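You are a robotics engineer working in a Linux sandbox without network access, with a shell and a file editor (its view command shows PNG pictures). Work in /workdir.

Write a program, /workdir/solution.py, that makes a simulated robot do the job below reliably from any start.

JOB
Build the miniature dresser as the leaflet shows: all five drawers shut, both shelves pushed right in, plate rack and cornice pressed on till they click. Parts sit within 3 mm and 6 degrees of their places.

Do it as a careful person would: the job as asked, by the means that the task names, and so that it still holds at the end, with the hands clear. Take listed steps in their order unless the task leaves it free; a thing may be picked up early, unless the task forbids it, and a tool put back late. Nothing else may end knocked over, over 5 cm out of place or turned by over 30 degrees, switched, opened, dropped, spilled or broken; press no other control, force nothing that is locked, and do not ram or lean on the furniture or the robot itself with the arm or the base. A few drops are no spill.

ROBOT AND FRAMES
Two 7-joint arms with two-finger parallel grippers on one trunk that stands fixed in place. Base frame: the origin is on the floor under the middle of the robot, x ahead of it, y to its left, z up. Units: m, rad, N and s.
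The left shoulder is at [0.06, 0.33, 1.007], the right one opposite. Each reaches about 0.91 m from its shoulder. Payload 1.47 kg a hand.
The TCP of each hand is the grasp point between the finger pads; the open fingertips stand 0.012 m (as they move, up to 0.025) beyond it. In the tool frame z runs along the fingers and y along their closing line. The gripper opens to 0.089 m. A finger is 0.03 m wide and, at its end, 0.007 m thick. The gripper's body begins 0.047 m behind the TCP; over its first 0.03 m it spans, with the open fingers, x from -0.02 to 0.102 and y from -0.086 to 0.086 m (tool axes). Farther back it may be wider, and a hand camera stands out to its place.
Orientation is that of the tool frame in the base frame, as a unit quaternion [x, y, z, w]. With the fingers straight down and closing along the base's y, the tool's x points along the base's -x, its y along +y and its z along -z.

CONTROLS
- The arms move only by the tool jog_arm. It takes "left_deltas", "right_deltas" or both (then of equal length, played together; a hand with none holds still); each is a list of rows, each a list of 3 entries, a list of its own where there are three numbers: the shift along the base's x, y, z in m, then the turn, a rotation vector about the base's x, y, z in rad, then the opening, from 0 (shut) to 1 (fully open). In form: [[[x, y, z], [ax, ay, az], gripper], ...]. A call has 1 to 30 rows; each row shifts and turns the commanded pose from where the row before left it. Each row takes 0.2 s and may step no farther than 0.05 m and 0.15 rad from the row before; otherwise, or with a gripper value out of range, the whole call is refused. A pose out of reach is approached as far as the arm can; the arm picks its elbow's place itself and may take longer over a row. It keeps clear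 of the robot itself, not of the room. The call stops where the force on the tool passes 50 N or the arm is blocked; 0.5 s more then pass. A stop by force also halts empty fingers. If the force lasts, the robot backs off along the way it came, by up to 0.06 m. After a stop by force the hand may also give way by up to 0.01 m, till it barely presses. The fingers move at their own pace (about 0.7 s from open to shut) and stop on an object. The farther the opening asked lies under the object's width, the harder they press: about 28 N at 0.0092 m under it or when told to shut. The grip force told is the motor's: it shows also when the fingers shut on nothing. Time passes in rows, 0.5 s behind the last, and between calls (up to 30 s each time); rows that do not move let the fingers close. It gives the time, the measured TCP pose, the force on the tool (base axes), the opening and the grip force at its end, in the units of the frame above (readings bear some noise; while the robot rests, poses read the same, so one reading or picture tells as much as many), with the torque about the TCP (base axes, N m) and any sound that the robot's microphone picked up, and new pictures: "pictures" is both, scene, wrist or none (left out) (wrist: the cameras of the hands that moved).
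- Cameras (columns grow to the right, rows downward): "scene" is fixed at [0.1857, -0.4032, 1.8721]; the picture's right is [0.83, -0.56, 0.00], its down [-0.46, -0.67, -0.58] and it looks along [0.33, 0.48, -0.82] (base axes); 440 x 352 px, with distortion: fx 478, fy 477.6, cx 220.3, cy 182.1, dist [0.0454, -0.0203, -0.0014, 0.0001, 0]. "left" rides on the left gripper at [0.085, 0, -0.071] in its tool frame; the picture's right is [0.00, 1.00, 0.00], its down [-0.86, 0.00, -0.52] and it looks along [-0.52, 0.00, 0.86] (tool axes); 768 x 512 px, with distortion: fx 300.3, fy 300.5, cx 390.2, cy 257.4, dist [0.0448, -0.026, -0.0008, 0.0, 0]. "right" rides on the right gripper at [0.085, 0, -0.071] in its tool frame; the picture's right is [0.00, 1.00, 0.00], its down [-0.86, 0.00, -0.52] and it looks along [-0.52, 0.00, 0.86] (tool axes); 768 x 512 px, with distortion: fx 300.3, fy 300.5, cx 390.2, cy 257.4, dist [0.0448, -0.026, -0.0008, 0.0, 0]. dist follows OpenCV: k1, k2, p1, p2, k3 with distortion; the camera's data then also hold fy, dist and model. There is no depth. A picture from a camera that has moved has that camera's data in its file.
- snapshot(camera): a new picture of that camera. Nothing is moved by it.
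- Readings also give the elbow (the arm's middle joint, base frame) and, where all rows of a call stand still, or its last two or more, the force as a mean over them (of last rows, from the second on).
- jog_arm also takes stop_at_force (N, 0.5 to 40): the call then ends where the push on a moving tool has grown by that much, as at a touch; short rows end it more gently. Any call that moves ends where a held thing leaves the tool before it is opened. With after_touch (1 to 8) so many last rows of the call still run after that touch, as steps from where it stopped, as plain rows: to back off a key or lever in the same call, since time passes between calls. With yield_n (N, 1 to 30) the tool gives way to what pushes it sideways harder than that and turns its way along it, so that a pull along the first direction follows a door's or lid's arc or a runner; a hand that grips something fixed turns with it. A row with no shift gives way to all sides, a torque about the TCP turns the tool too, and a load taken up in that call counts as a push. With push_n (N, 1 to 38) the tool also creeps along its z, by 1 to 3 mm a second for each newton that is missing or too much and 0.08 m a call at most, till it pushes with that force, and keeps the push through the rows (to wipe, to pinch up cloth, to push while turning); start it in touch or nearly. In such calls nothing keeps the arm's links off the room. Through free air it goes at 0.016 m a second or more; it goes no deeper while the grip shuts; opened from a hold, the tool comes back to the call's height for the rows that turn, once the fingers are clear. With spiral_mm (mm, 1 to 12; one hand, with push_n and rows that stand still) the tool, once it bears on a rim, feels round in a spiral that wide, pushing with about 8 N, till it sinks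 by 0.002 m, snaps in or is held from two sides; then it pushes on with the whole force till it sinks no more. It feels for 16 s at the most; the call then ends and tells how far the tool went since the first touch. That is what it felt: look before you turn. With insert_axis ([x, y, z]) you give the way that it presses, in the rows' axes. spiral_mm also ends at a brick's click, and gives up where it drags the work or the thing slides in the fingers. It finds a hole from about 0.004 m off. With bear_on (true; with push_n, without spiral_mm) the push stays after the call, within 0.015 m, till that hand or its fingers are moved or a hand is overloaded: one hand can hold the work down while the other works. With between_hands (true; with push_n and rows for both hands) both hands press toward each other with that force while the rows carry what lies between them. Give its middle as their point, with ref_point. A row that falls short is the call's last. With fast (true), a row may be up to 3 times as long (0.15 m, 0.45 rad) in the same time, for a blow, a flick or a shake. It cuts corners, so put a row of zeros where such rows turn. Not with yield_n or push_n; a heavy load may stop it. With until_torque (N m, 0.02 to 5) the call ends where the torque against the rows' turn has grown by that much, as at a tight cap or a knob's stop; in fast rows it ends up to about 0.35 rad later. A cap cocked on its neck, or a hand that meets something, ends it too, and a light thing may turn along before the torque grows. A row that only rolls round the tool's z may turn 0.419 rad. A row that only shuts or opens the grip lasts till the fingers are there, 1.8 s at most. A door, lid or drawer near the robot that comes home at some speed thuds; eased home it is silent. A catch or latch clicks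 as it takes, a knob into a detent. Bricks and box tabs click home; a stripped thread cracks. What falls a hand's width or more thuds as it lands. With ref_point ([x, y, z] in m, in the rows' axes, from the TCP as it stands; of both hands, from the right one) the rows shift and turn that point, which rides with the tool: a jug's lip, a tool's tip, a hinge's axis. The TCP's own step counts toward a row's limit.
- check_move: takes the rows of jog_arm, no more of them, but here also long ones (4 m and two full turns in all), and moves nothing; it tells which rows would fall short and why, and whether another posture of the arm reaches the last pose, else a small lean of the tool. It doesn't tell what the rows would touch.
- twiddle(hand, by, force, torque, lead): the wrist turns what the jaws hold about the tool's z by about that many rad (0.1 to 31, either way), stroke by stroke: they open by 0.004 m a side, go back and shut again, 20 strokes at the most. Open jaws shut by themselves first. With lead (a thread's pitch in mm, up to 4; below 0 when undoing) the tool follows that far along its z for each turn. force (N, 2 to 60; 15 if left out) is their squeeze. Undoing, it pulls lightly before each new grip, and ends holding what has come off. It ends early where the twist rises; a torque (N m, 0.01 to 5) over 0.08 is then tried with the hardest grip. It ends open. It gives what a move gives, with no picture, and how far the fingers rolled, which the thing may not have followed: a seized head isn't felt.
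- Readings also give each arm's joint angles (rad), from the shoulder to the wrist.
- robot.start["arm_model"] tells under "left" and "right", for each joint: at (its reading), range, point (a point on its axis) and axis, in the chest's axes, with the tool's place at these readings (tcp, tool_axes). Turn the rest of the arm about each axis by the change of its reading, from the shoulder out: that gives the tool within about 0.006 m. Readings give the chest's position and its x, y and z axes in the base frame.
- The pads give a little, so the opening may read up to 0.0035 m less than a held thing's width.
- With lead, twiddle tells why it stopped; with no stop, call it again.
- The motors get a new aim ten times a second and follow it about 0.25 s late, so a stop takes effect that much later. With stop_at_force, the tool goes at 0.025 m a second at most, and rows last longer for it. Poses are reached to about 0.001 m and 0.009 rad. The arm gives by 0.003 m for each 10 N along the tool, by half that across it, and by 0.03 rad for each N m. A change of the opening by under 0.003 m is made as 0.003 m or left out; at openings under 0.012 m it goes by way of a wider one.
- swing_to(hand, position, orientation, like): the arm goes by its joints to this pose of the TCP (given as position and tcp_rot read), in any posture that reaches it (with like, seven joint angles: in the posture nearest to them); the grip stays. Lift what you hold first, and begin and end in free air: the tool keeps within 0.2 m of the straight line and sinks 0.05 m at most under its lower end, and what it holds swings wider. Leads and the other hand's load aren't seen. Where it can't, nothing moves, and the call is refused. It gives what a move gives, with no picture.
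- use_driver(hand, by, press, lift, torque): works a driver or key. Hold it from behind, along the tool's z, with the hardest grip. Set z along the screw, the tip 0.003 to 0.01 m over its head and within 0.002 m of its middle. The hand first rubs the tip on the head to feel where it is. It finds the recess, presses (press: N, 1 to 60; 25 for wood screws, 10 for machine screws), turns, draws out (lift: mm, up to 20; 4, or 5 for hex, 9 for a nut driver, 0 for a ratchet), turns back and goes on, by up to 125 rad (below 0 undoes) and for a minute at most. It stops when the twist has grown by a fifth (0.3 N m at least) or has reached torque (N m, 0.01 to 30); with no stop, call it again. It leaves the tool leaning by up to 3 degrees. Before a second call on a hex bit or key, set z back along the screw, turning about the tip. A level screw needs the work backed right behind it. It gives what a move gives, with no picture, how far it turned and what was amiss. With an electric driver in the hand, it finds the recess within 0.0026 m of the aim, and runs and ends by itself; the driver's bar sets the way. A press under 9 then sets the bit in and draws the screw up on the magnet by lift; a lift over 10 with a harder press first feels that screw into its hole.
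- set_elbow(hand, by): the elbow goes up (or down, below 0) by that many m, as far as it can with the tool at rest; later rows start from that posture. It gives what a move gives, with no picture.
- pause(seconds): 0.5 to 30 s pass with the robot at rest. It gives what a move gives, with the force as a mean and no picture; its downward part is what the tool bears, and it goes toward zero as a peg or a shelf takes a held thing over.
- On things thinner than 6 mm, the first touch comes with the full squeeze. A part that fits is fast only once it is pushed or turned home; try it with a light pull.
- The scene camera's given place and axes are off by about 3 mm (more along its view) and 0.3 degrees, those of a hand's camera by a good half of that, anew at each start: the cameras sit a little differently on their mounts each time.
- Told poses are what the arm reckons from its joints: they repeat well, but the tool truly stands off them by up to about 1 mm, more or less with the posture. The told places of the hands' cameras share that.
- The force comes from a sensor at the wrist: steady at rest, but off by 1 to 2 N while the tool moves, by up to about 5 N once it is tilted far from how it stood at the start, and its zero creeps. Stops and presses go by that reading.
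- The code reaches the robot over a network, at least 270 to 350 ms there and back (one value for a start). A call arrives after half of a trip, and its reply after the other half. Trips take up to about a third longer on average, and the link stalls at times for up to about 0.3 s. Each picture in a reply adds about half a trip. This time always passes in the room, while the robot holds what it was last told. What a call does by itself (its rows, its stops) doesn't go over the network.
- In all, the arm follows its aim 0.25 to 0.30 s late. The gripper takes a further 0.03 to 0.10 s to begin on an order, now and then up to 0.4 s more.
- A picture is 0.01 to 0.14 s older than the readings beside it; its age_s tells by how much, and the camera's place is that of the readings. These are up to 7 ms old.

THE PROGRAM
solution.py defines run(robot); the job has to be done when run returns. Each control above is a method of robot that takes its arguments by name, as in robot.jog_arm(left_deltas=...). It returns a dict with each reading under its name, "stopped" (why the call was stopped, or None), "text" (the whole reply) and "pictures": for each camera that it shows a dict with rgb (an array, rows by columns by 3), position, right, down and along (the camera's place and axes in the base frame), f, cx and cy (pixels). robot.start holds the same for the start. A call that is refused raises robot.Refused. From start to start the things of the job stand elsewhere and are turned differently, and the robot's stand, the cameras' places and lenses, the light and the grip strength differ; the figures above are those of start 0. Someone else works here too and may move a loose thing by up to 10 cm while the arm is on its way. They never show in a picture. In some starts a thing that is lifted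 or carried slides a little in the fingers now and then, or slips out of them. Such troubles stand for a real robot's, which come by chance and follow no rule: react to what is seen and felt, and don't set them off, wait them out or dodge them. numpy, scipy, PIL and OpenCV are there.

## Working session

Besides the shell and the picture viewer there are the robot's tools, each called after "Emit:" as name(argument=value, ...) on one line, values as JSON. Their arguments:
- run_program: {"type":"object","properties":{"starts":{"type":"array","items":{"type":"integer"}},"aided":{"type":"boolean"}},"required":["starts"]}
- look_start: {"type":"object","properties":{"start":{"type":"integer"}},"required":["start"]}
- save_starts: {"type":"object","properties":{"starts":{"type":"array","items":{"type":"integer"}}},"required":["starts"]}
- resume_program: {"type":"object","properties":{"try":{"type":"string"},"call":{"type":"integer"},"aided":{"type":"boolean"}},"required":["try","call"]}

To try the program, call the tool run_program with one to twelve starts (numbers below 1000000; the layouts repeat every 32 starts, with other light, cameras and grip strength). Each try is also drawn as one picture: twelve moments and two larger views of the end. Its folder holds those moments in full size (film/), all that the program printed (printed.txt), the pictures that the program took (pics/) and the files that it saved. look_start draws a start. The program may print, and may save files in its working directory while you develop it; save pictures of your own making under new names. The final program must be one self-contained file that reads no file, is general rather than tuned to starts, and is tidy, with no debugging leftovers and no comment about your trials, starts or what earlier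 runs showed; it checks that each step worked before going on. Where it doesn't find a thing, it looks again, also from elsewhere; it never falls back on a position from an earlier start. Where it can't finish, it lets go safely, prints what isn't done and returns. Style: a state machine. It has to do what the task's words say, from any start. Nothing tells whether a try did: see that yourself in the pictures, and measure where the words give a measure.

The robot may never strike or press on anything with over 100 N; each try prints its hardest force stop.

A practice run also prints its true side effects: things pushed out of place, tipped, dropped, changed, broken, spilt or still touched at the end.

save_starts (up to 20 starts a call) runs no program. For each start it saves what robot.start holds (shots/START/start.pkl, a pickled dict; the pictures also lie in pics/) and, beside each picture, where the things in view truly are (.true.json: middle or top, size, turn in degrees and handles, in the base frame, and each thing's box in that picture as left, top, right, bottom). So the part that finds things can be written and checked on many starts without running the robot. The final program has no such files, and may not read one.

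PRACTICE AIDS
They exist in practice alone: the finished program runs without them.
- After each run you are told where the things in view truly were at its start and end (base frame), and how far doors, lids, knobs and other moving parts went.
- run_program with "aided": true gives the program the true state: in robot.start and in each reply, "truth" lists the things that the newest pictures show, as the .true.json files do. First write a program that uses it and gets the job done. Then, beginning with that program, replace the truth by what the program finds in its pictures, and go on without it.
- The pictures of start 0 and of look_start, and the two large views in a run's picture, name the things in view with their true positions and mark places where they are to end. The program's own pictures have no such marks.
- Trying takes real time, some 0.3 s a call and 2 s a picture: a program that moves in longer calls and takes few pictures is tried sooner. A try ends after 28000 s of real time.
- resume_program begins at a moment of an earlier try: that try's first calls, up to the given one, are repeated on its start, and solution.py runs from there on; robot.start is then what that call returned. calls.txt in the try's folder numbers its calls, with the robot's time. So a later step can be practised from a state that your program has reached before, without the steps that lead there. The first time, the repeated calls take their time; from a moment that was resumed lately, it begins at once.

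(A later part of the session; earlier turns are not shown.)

View /workdir/dev/v/a.png

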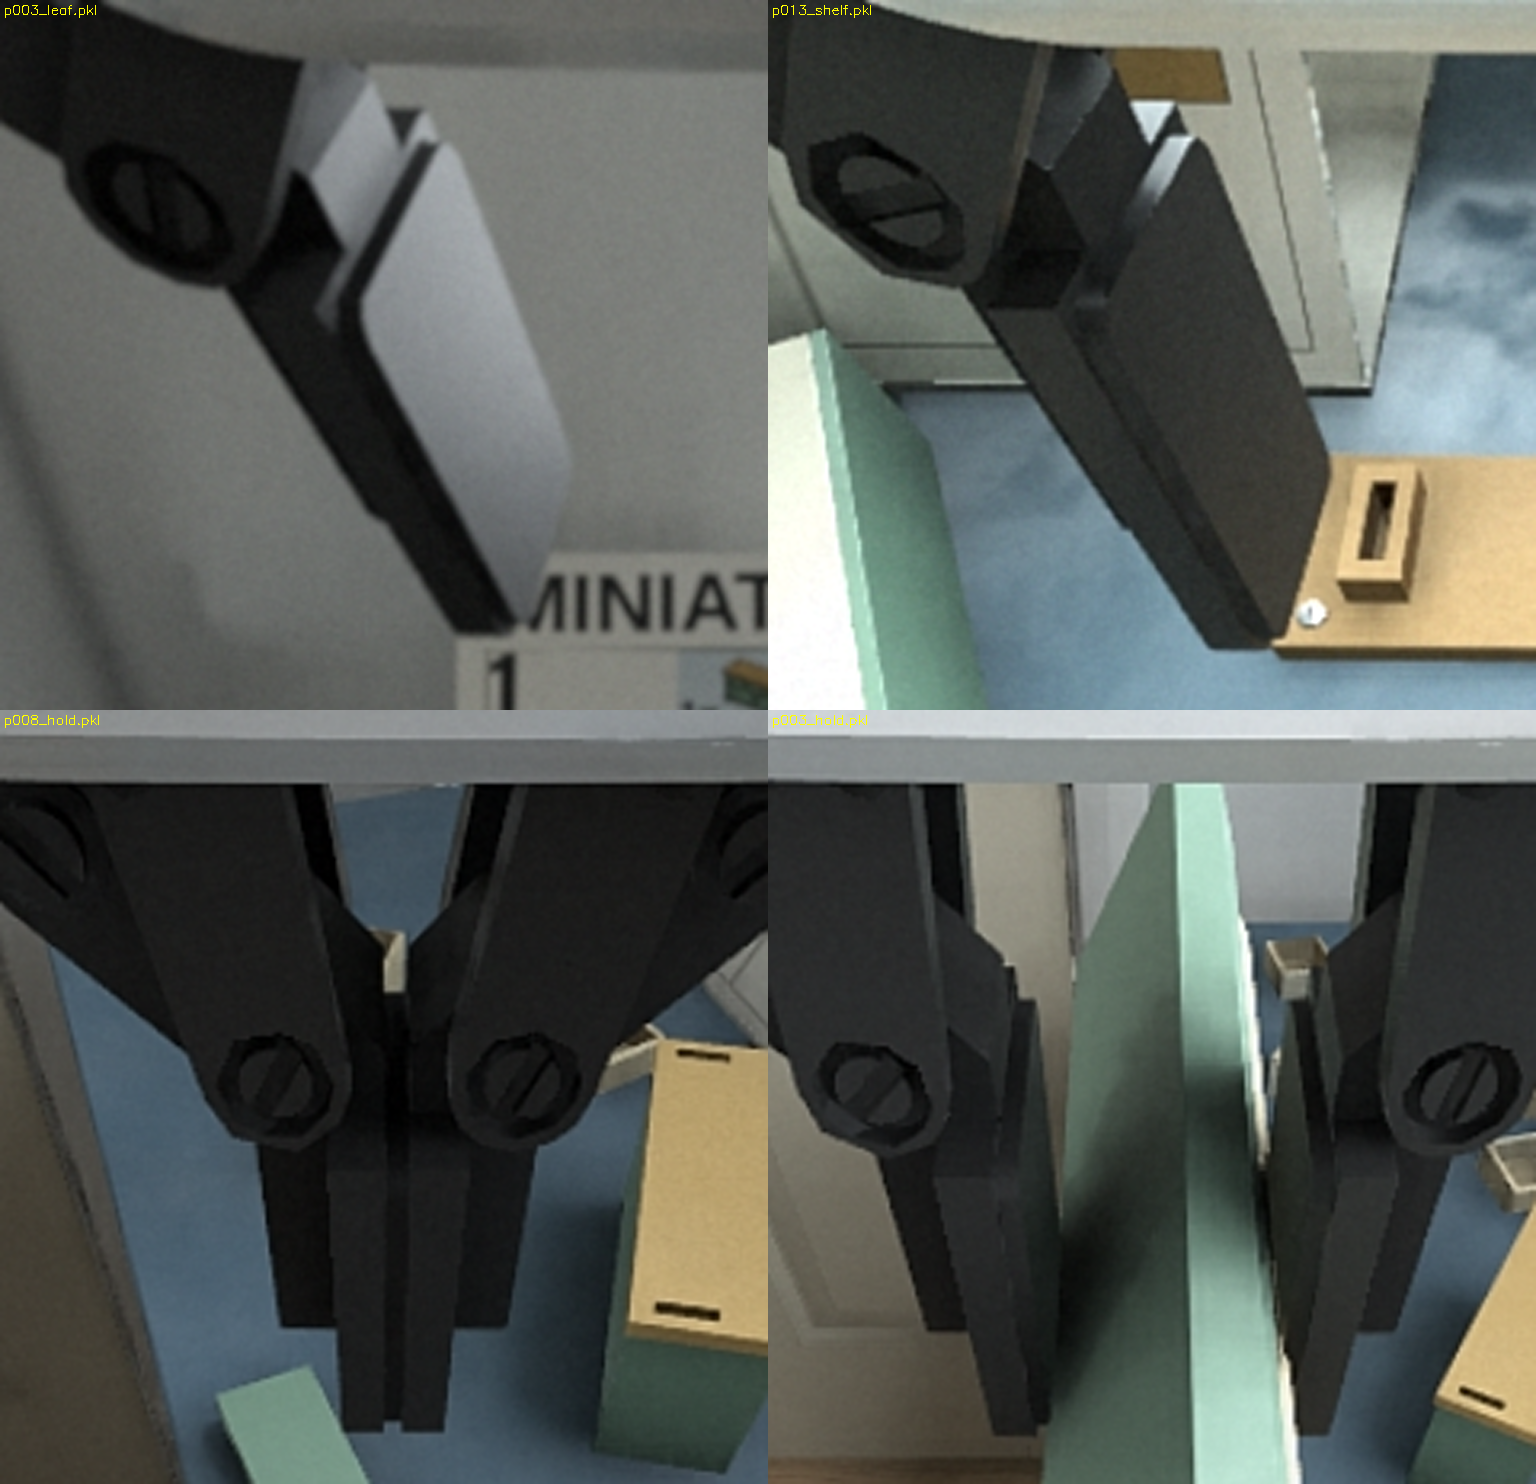

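```bash
cd /workdir && ls -la . src dev runs && cat src/10_math.py && cat src/20_shape.py
```

```text
.:
total 48
drwxr-xr-x  8 agent agent  4096 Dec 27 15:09 .
drwxr-xr-x 22 root  root   4096 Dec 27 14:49 ..
drwxr-xr-x  3 agent agent  4096 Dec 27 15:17 dev
drwxr-xr-x  2 agent agent  4096 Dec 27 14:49 pics
drwxr-xr-x  7 agent agent  4096 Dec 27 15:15 runs
drwxr-xr-x 36 agent agent  4096 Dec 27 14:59 shots
-rw-r--r--  1 agent agent 12382 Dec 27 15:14 solution.py
drwxr-xr-x  2 agent agent  4096 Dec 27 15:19 src
drwxr-xr-x  3 agent agent  4096 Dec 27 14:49 start0

dev:
total 68
drwxr-xr-x 3 agent agent 4096 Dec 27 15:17 .
drwxr-xr-x 8 agent agent 4096 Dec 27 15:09 ..
-rw-r--r-- 1 agent agent  600 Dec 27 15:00 e1.py
-rw-r--r-- 1 agent agent 1889 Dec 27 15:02 e2.py
-rw-r--r-- 1 agent agent 1902 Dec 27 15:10 e3.py
-rw-r--r-- 1 agent agent 2845 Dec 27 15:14 e4.py
-rw-r--r-- 1 agent agent  838 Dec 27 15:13 k0.py
-rw-r--r-- 1 agent agent 2320 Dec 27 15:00 lib0.py
-rw-r--r-- 1 agent agent 1369 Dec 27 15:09 m_base.py
-rw-r--r-- 1 agent agent 1639 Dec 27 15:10 m_drw.py
-rw-r--r-- 1 agent agent 6298 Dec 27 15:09 meas.py
-rw-r--r-- 1 agent agent  955 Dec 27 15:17 r2.py
-rw-r--r-- 1 agent agent 1638 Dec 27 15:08 rect.py
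-rw-r--r-- 1 agent agent  715 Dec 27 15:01 show.py
-rw-r--r-- 1 agent agent  704 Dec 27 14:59 tab.py
drwxr-xr-x 2 agent agent 4096 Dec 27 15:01 v

runs:
total 28
drwxr-xr-x 7 agent agent 4096 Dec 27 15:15 .
drwxr-xr-x 8 agent agent 4096 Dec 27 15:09 ..
drwxr-xr-x 3 agent agent 4096 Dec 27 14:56 002_start1
drwxr-xr-x 4 agent agent 4096 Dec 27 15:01 004_start0
drwxr-xr-x 4 agent agent 4096 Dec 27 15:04 005_start19
drwxr-xr-x 4 agent agent 4096 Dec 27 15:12 006_start0
drwxr-xr-x 4 agent agent 4096 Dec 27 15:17 007_start0

src:
total 40
drwxr-xr-x 2 agent agent  4096 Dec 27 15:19 .
drwxr-xr-x 8 agent agent  4096 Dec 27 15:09 ..
-rw-r--r-- 1 agent agent  2089 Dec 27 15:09 10_math.py
-rw-r--r-- 1 agent agent  4836 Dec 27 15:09 20_shape.py
-rw-r--r-- 1 agent agent 10407 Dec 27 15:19 30_fit.py
-rw-r--r-- 1 agent agent  5128 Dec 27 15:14 40_arm.py
import itertools

import cv2
import numpy as np
from scipy.spatial import ConvexHull, cKDTree
from scipy.spatial.transform import Rotation

MM = 0.001
DEG = np.pi / 180
EX, EY, EZ = np.eye(3)


# ---------------------------------------------------------------- poses (4 x 4)

def unit(v):
    v = np.asarray(v, float)
    return v / np.linalg.norm(v)


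def pose(p=(0, 0, 0), R=None):
    T = np.eye(4)
    T[:3, 3] = p
    if R is not None:
        T[:3, :3] = R
    return T


def shift(x=0.0, y=0.0, z=0.0):
    return pose((x, y, z))


def turn(vector):
    return pose(R=cv2.Rodrigues(np.asarray(vector, float))[0])


def inv(T):
    return pose(-T[:3, :3].T @ T[:3, 3], T[:3, :3].T)


def apply(T, points):
    return np.asarray(points) @ T[:3, :3].T + T[:3, 3]


def rotvec(R):
    return Rotation.from_matrix(R[:3, :3]).as_rotvec()


def upright(x, y, z, yaw):
    return shift(x, y, z) @ turn(EZ * yaw)


def heading(v):
    return np.arctan2(v[1], v[0])


def level(angle):
    return np.array([np.cos(angle), np.sin(angle), 0.0])


def wrap(angle):
    return (angle + np.pi) % (2 * np.pi) - np.pi


def axes(z, y):
    """The rotation with this z axis whose y axis is nearest to the given one."""
    z = unit(z)
    y = unit(np.asarray(y, float) - z * np.dot(y, z))
    return np.column_stack([np.cross(y, z), y, z])


def moved(T, by):
    return pose(by) @ T


def turned_about(T, point, vector):
    return pose(point) @ turn(vector) @ pose(-np.asarray(point)) @ T


def gap(A, B):
    """The distance and the angle between two poses."""
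    return np.linalg.norm(A[:3, 3] - B[:3, 3]), np.linalg.norm(rotvec(A[:3, :3] @ B[:3, :3].T))


def blend(A, B, s):
    R = turn(rotvec(B[:3, :3] @ A[:3, :3].T) * s)[:3, :3] @ A[:3, :3]
    return pose(A[:3, 3] + s * (B[:3, 3] - A[:3, 3]), R)


def nudge(T, step):
    """T shifted and turned in its own axes by the six numbers of step."""
    return T @ pose(step[:3], turn(step[3:])[:3, :3])


def offset(A, B):
    """The step with which nudge takes A to B."""
    D = inv(A) @ B
    return np.concatenate([D[:3, 3], rotvec(D)])


# ---------------------------------------------------------------- shapes

def box(x0, x1, y0, y1, z0, z1):
    return np.array(list(itertools.product((x0, x1), (y0, y1), (z0, z1))), float)


def hull(*point_sets):
    return np.vstack(point_sets)


def mirrored(points):
    return points * (-1, 1, 1)


def facets(points):
    """The planes of a convex solid and its edges, as pairs of point numbers."""
    planes = []
    for plane in ConvexHull(points).equations:
        if not any(np.allclose(plane, other, atol=1e-7) for other in planes):
            planes.append(plane)
    planes = np.array(planes)
    on = np.abs(points @ planes[:, :3].T + planes[:, 3]) < 1e-7
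    corners = np.flatnonzero(on.sum(1) >= 3)
    return planes, [(a, b) for a, b in itertools.combinations(corners, 2)
                    if (on[a] & on[b]).sum() >= 2 and np.abs(points[a] - points[b]).max() > 1e-7]


class Shape:
    """A union of coloured convex solids (given in mm), with points along the edges that show."""

    def __init__(self, solids, spacing=2.0):
        self.solids = [points * MM for points, _ in solids]
        self.colours = [colour for _, colour in solids]
        found = [facets(points) for points in self.solids]
        self.planes = np.zeros((len(found), max(len(p) for p, _ in found), 4))
        self.planes[..., 3] = -1
        rows, spots = [], []
        for k, (planes, edges) in enumerate(found):
            self.planes[k, :len(planes)] = planes
            for a, b in edges:
                A, B = self.solids[k][a], self.solids[k][b]
                count = max(1, round(np.linalg.norm(B - A) / (spacing * MM)))
                for s in (np.arange(count) + 0.5) / count:
                    rows.append([*(A + s * (B - A)), *unit(B - A)])
                    spots.append((k, a, b, s))
        rows = np.array(rows)
        keep = self.true_edges(rows[:, :3], rows[:, 3:])
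        self.points, self.dirs = rows[keep, :3], rows[keep, 3:]
        self.spots = [spot for spot, k in zip(spots, keep) if k]
        corners = np.vstack(self.solids)
        self.low, self.high = corners.min(0), corners.max(0)
        self.centre, self.half = (self.low + self.high) / 2, (self.high - self.low) / 2

    def depth_inside(self, points):
        """How deep each point lies in each solid; below zero outside."""
        return -(points @ self.planes[..., :3].reshape(-1, 3).T + self.planes[..., 3].ravel()).reshape(
            len(points), *self.planes.shape[:2]).max(2)

    def true_edges(self, points, dirs):
        """Keeps outer corners and changes of colour; drops seams and buried edges."""
        u = np.cross(dirs, unit((0.31, 0.57, 0.76)))
        u /= np.linalg.norm(u, axis=1, keepdims=True)
        v = np.cross(dirs, u)
        numbers = np.unique(self.colours, return_inverse=True)[1] + 1
        ring = np.zeros((len(points), 36), int)
        for i, a in enumerate(np.arange(36) * 10 * DEG):
            inside = self.depth_inside(points + 0.05 * MM * (np.cos(a) * u + np.sin(a) * v)) > -1e-9
            ring[:, i] = np.where(inside.any(1), numbers[inside.argmax(1)], 0)
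        empty = ring == 0
        rim = np.where(~empty & (np.roll(empty, 1, 1) | np.roll(empty, -1, 1)), ring, 0)
        two_colours = rim.max(1) != np.where(rim > 0, rim, 99).min(1)
        keep = (empty.sum(1) > 19) | (two_colours & (empty.sum(1) > 4))
        for i, j in sorted(cKDTree(points).query_pairs(0.9 * MM)):
            same_line = np.linalg.norm(np.cross(points[i] - points[j], dirs[i])) < 1e-6
            if keep[i] and same_line and abs(dirs[i] @ dirs[j]) > 0.999:
                keep[j] = False
        return keep

    def spans(self, origins, rays, shrink=0.0):
        """Where rays enter and leave each solid, in units of their length."""
        normals = self.planes[..., :3].reshape(-1, 3).T
        shape = (len(rays), *self.planes.shape[:2])
        speed = (rays @ normals).reshape(shape)
        height = (np.atleast_2d(origins) @ normals + self.planes[..., 3].ravel() + shrink).reshape(-1, *shape[1:])
        speed = np.where(np.abs(speed) < 1e-12, 1e-12, speed)
        t = -height / speed
        return np.where(speed < 0, t, -np.inf).max(2), np.where(speed > 0, t, np.inf).min(2)

    def hides(self, eye, points, shrink=0.04 * MM):
        """Which points this shape hides from the eye, all in the shape's own frame."""
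        enter, leave = self.spans(eye, points - eye, shrink)
        return ((enter < leave) & (enter < 1) & (leave > 0)).any(1)

    def first_hit(self, eye, rays):
        """The number of the solid that each ray meets first (-1 for none), and how far along."""
        enter, leave = self.spans(eye, rays)
        enter = np.where((enter < leave) & (enter > 0), enter, np.inf)
        return np.where(np.isfinite(enter.min(1)), enter.argmin(1), -1), enter.min(1)
```

```bash
cd /workdir && cat src/30_fit.py && cat src/40_arm.py
```

```text
# ---------------------------------------------------------------- fitting shapes to pictures

class View:
    """A picture with its camera, and with the hands as they stood when it was taken."""

    def __init__(self, picture, camera, tools=None, screens=()):
        self.image = cv2.GaussianBlur(np.asarray(picture["rgb"], np.float32), (0, 0), 0.6)
        self.focus = np.array([picture["f"], picture.get("fy", picture["f"])])
        self.centre = np.array([picture["cx"], picture["cy"]])
        self.dist = picture.get("dist", np.zeros(5))
        self.camera, self.tools, self.screens = camera, tools, list(screens)
        steps = np.linalg.norm(self.image[::4, 1:] - self.image[::4, :-1], axis=2)
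        self.grain = max(1.0, float(np.median(steps)))

    def pixels(self, q):
        """Where points in the camera's frame fall in the picture."""
        depth = np.maximum(q[..., 2], 1e-6)
        x, y = q[..., 0] / depth, q[..., 1] / depth
        k1, k2, p1, p2, k3 = self.dist
        r2 = x * x + y * y
        near = np.minimum(r2, 2.2)
        swell = 1 + near * (k1 + near * (k2 + near * k3))
        return np.stack([x * swell + 2 * p1 * x * y + p2 * (near + 2 * x * x),
                         y * swell + p1 * (near + 2 * y * y) + 2 * p2 * x * y], -1) * self.focus + self.centre

    def inside(self, q, border=4):
        uv = self.pixels(q)
        size = np.array(self.image.shape[1::-1])
        return ((q[..., 2] > 0.02) & (np.hypot(q[..., 0], q[..., 1]) < 1.4 * q[..., 2])
                & (uv > border).all(-1) & (uv < size - 1 - border).all(-1))

    def shows(self, points, things=()):
        """Which points of the room are in the picture, and hidden by no hand and no given thing."""
        seen = self.inside(apply(inv(self.camera), points))
        for shape, T in self.screens + [(thing.shape, thing.pose_in(self)) for thing in things]:
            if seen.any():
                back = inv(T)
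                seen[seen] = ~shape.hides(apply(back, self.camera[:3, 3]), apply(back, points[seen]))
        return seen

    def sample(self, uv):
        uv = np.atleast_3d(uv).astype(np.float32) if uv.ndim == 3 else uv[None].astype(np.float32)
        return cv2.remap(self.image, uv[..., 0], uv[..., 1], cv2.INTER_CUBIC, borderMode=cv2.BORDER_REPLICATE)

    def colours(self, points):
        if not len(points):
            return np.zeros((0, 3))
        return np.maximum(self.sample(self.pixels(apply(inv(self.camera), points)))[0], 1)


class Thing:
    """A shape and its pose: in the room, or in the tool's frame while a hand holds it."""

    def __init__(self, shape, T, hand=None, name=""):
        self.shape, self.T, self.hand, self.name = shape, T, hand, name

    def pose_in(self, view):
        return view.tools[self.hand] @ self.T if self.hand else self.T

    def at(self, T):
        return Thing(self.shape, T, self.hand, self.name)


class Trace:
    """The edge points of one thing that one view should show."""

    def __init__(self, thing, view, others=(), limit=700):
        self.thing, self.view = thing, view
        shape = thing.shape
        seen = view.shows(apply(thing.pose_in(view), shape.points), [thing, *others])
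        self.points, self.dirs = shape.points[seen], shape.dirs[seen]
        self.place(view.camera)
        self.weight = np.clip(self.stretch / 500, 0, 1)
        a, b = cKDTree(self.uv).query_pairs(4.0, output_type="ndarray").T
        apart = np.abs(((self.uv[a] - self.uv[b]) * self.normal[a]).sum(1))
        crowded = (apart > 0.4) & (apart < 2.6) & (np.abs((self.normal[a] * self.normal[b]).sum(1)) > 0.95)
        self.weight[np.union1d(a[crowded], b[crowded])] *= 0.25
        some = slice(None, None, max(1, int(np.ceil(len(self.points) / limit))))
        self.points, self.dirs, self.weight = self.points[some], self.dirs[some], self.weight[some]
        self.place(view.camera)

    def place(self, camera):
        """Projects the points; also how each moves across its edge as the thing or the camera moves."""
        M = inv(camera) @ self.thing.pose_in(self.view)
        q = apply(M, self.points)
        self.uv = self.view.pixels(q)
        slopes = np.stack([self.view.pixels(q + 1e-5 * e) - self.uv for e in np.eye(3)], 2) / 1e-5
        along = np.einsum("nij,nj->ni", slopes, self.dirs @ M[:3, :3].T)
        self.stretch = np.linalg.norm(along, axis=1) + 1e-9
        self.tangent = along / self.stretch[:, None]
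        self.normal = self.tangent[:, ::-1] * (-1, 1)
        across = np.einsum("ni,nij->nj", self.normal, slopes)
        own = across @ M[:3, :3]
        self.by_thing = np.hstack([own, np.cross(self.points, own)])
        self.by_camera = -np.hstack([across, np.cross(q, across)])

    def edges(self, reach):
        """Looks across each edge, every half pixel: the offsets, and each step's place and strength."""
        offsets = np.arange(-reach - 1, reach + 1.1, 0.5)
        line = self.uv[:, None] + self.normal[:, None] * offsets[:, None]
        profile = sum(self.view.sample(line + self.tangent[:, None] * s) for s in (-2, -0.7, 0.7, 2)) / 4
        slope = np.linalg.norm(profile[:, 2:] - profile[:, :-2], axis=2)
        before, here, after = slope[:, :-2], slope[:, 1:-1], slope[:, 2:]
        strength = np.where((here > before) & (here >= after), here ** 2 / (here ** 2 + (1.8 * self.view.grain) ** 2), 0)
        strength *= here > 0.35 * cv2.dilate(slope, np.ones((1, 11)))[:, 1:-1]
        fine = 0.25 * (before - after) / np.minimum(before - 2 * here + after, -1e-6)
        return offsets[2:-2], offsets[2:-2] + np.clip(fine, -0.25, 0.25), strength

    def match(self, reach):
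        """For each point the offset of the likeliest edge, and its strength."""
        _, places, strength = self.edges(reach)
        best = (strength * np.exp(-0.5 * (places / (0.6 * reach)) ** 2)).argmax(1)
        rows = np.arange(len(best))
        return places[rows, best], strength[rows, best]


def traces_of(thing, views, others=(), limit=700):
    traces = [Trace(thing, view, [o for o in others if o is not thing], limit) for view in views]
    return [trace for trace in traces if len(trace.points) >= 6]


def support(thing, views, others=(), slack=0.9):
    """The share of a thing's edges that the pictures show where they should be."""
    total = found = 0.0
    for trace in traces_of(thing, views, others, 400):
        places, strength = trace.match(2)
        found += (trace.weight * strength * np.exp(-0.5 * (places / slack) ** 2)).sum()
        total += trace.weight.sum()
    return found / (total + 4)


def search(thing, views, spread, others=(), count=1200):
    """Moves a thing, within the six spreads (own axes), to where most of its edges show."""
    traces = traces_of(thing, views, others, max(120, 500 // len(views)))
    if not traces:
        return
    rates = np.vstack([trace.by_thing for trace in traces]) * spread
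    weight = np.concatenate([trace.weight for trace in traces])
    scale = max(1.0, np.sqrt((rates ** 2).sum(1).mean()))
    reach = int(min(45, np.percentile(np.abs(rates).sum(1), 90) + 3))
    peaks = np.vstack([trace.edges(reach)[2] for trace in traces]).astype(np.float32)
    random = np.random.default_rng(0)
    steps = random.uniform(-1, 1, (count, 6))
    steps[0] = 0
    for blur in (0.16 * scale, 0.09 * scale, 0.04 * scale, 0.0):
        blur = max(blur, 0.8)
        table = peaks.copy()
        for k in range(1, min(int(5 * blur) + 1, peaks.shape[1])):
            fade = np.float32(np.exp(-0.5 * (k / 2 / blur) ** 2))
            table[:, k:] = np.maximum(table[:, k:], fade * peaks[:, :-k])
            table[:, :-k] = np.maximum(table[:, :-k], fade * peaks[:, k:])
        table = (table - table.mean(1, keepdims=True)) * weight[:, None]
        cells = np.clip(np.rint(2 * (steps @ rates.T + reach)).astype(int), 0, table.shape[1] - 1)
        scores = table[np.arange(len(table)), cells].sum(1)
        best = steps[np.argsort(-scores)[:count // 30]]
        steps = np.clip(np.vstack([best, np.repeat(best, 20, 0) + random.normal(0, blur / scale, (20 * len(best), 6))]), -1.2, 1.2)
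    thing.T = nudge(thing.T, best[0] * spread)


def refine(things, views, spreads, others=(), priors=None, wobble=None, reaches=(3, 2, 1.5, 1.5)):
    """Fits the things together. Each is drawn toward its prior pose as its six spreads allow.

    With wobble, each camera may be off by that much (m). Returns each thing's remaining doubt.
    """
    priors = priors or [thing.T.copy() for thing in things]
    everything = [*things, *(other for other in others if other not in things)]
    n = len(things)
    stiffness = 1 / np.concatenate([*spreads, *[np.repeat([wobble or 1e-7, 2.5 * (wobble or 1e-7)], 3)] * len(views)]) ** 2
    slips = np.zeros((len(views), 6))
    for i, reach in enumerate(reaches):
        if i in (0, 2):
            traces = [(k, trace) for k, thing in enumerate(things) for trace in traces_of(thing, views, everything)]
        H = np.diag(stiffness)
        g = stiffness * np.concatenate([*(offset(thing.T, prior) for thing, prior in zip(things, priors)), -slips.ravel()])
        rows = []
        for k, trace in traces:
            v = views.index(trace.view)
            trace.place(nudge(trace.view.camera, slips[v]))
            places, strength = trace.match(reach)
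            weight = trace.weight * strength
            J = np.zeros((len(places), len(g)))
            J[:, 6 * k:6 * k + 6], J[:, 6 * (n + v):6 * (n + v) + 6] = trace.by_thing, trace.by_camera
            rows.append((J, places, weight * min(1, 60 / (weight.sum() + 1e-9)) / 0.35 ** 2))
        step, normal = np.zeros(len(g)), H
        if rows:
            J, places, weight = (np.concatenate(part) for part in zip(*rows))
            for _ in range(4):
                robust = weight / (1 + ((places - J @ step) / (reach / 3)) ** 2)
                normal = H + J.T @ (J * robust[:, None])
                step = np.linalg.solve(normal, g + J.T @ (robust * places))
        for k, thing in enumerate(things):
            thing.T = nudge(thing.T, step[6 * k:6 * k + 6])
        slips += step[6 * n:].reshape(-1, 6)
    return np.sqrt(np.diag(np.linalg.inv(normal)))[:6 * n].reshape(n, 6)


def spread(mm, degrees):
    """Six spreads from shifts in mm and turns in degrees, each one number or three."""
    return np.concatenate([np.ones(3) * mm * MM, np.ones(3) * degrees * DEG]) + 1e-7


# ---------------------------------------------------------------- arm kinematics

def spin(axis, angles):
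    """Rotations about the y (1) or z (2) axis, one for each angle."""
    c, s = np.cos(angles), np.sin(angles)
    R = np.zeros(np.shape(angles) + (3, 3))
    i, j = (axis + 1) % 3, (axis + 2) % 3
    R[..., axis, axis], R[..., i, i], R[..., j, j], R[..., j, i], R[..., i, j] = 1, c, c, s, -s
    return R


class Arm:
    """Forward and inverse kinematics. Straightened, the joints turn about z, y, z, y, z, y, z."""

    AXES = (2, 1, 2, 1, 2, 1, 2)

    def __init__(self, model, chest):
        T, points, self.sign = np.eye(4), [], np.ones(7)
        for i, (axis, point, at) in enumerate(zip(model["axis"], model["point"], model["at"])):
            points.append(apply(T, point))
            self.sign[i] = np.sign((T[:3, :3] @ axis)[self.AXES[i]])
            T = T @ turned_about(np.eye(4), point, -at * unit(axis))
        tool = T @ pose(model["tcp"], np.transpose(model["tool_axes"]))
        self.shoulder = np.asarray(chest) + points[0]
        self.upper, self.fore, self.hand = ((b - a) * (1, 0, 1) for a, b in (
            (points[0], points[3]), (points[3], points[5]), (points[5], tool[:3, 3])))
        self.tool_axes = np.round(tool[:3, :3])
        self.low, self.high = np.transpose(model["range"])

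    def frames(self, q):
        """For rows of joint angles: each link's axes, the elbow, the wrist and the tool's pose."""
        q = np.atleast_2d(q) * self.sign
        R = [spin(2, q[:, 0])]
        for i in range(1, 7):
            R.append(R[-1] @ spin(self.AXES[i], q[:, i]))
        elbow = self.shoulder + R[2] @ self.upper
        wrist = elbow + R[3] @ self.fore
        tool = np.tile(np.eye(4), (len(q), 1, 1))
        tool[:, :3, :3], tool[:, :3, 3] = R[6] @ self.tool_axes, wrist + R[5] @ self.hand
        return R, elbow, wrist, tool

    def tool(self, q):
        return self.frames(q)[3][0]

    def slack(self, q):
        """How far the nearest joint is from its end; a straight elbow counts as an end."""
        q = np.atleast_2d(q)
        return np.minimum(np.minimum(q - self.low, self.high - q).min(1), q[:, 3] - 0.42)

    def postures(self, T, step=2 * DEG):
        """All the ways to reach a tool pose, sampled along the last joint."""
        q7 = np.arange(self.low[6], self.high[6], step)
        R6 = T[:3, :3] @ self.tool_axes.T @ spin(2, -q7)
        reach = T[:3, 3] - R6 @ self.hand - self.shoulder
        length = np.linalg.norm(reach, axis=1)
        a, b = np.linalg.norm(self.upper), np.linalg.norm(self.fore)
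        bend = (length ** 2 - a * a - b * b) / (2 * a * b)
        q4 = np.arccos(np.clip(bend, -1, 1)) + np.arctan2(*self.upper[::2]) - np.arctan2(*self.fore[::2])
        reach4 = spin(1, -q4) @ self.upper + self.fore
        reach6 = np.einsum("nji,nj->ni", R6, reach)
        lean = reach4[:, 2] / np.hypot(reach6[:, 0], reach6[:, 2])
        ok = (np.abs(bend) < 1) & (np.abs(lean) < 1)
        q4, q7, R6, reach4, reach6, lean = (v[ok] for v in (q4, q7, R6, reach4, reach6, lean))
        found = []
        for side in (1, -1):
            q6 = np.arctan2(-reach6[:, 0], reach6[:, 2]) + side * np.arccos(lean)
            reach5 = np.einsum("nij,nj->ni", spin(1, q6), reach6)
            q5 = np.arctan2(0, reach4[:, 0]) - np.arctan2(reach5[:, 1], reach5[:, 0])
            R3 = R6 @ spin(1, -q6) @ spin(2, -q5) @ spin(1, -q4)
            for flip in (1, -1):
                q1 = np.arctan2(flip * R3[:, 1, 2], flip * R3[:, 0, 2])
                q2 = flip * np.arccos(np.clip(R3[:, 2, 2], -1, 1))
                q3 = np.arctan2(flip * R3[:, 2, 1], -flip * R3[:, 2, 0])
                found.append(np.column_stack([q1, q2, q3, q4, q5, q6, q7]))
        q = (np.vstack(found) * self.sign - self.low) % (2 * np.pi) + self.low
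        return q[self.slack(q) > 0]

    def jacobian(self, q):
        R, elbow, wrist, tool = self.frames(q)
        tip = tool[:, :3, 3]
        pivots = [self.shoulder] * 3 + [elbow, wrist, wrist, tip]
        about = np.stack([R[i][:, :, self.AXES[i]] * self.sign[i] for i in range(7)], 1)
        levers = np.stack([tip - p for p in pivots], 1)
        return np.concatenate([np.cross(about, levers), about], 2).transpose(0, 2, 1), tool

    def follow(self, q, poses):
        """The joint angles on the way through tool poses, from each row of q, moving least.

        Also tells for each row whether all the poses are reached.
        """
        q = np.atleast_2d(q).copy()
        track, ok = [], np.ones(len(q), bool)
        for T in poses:
            for _ in range(3):
                J, tool = self.jacobian(q)
                D = T[:3, :3] @ tool[:, :3, :3].transpose(0, 2, 1)
                error = np.hstack([T[:3, 3] - tool[:, :3, 3], (D[:, (2, 0, 1), (1, 2, 0)] - D[:, (1, 2, 0), (2, 0, 1)]) / 2])
                Jt = J.transpose(0, 2, 1)
                q += np.clip((Jt @ np.linalg.solve(J @ Jt + 1e-4 * np.eye(6), error[..., None]))[..., 0], -0.3, 0.3)
            ok &= np.abs(error).max(1) < 2 * MM
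            track.append(q.copy())
        return np.stack(track, 1), ok
```

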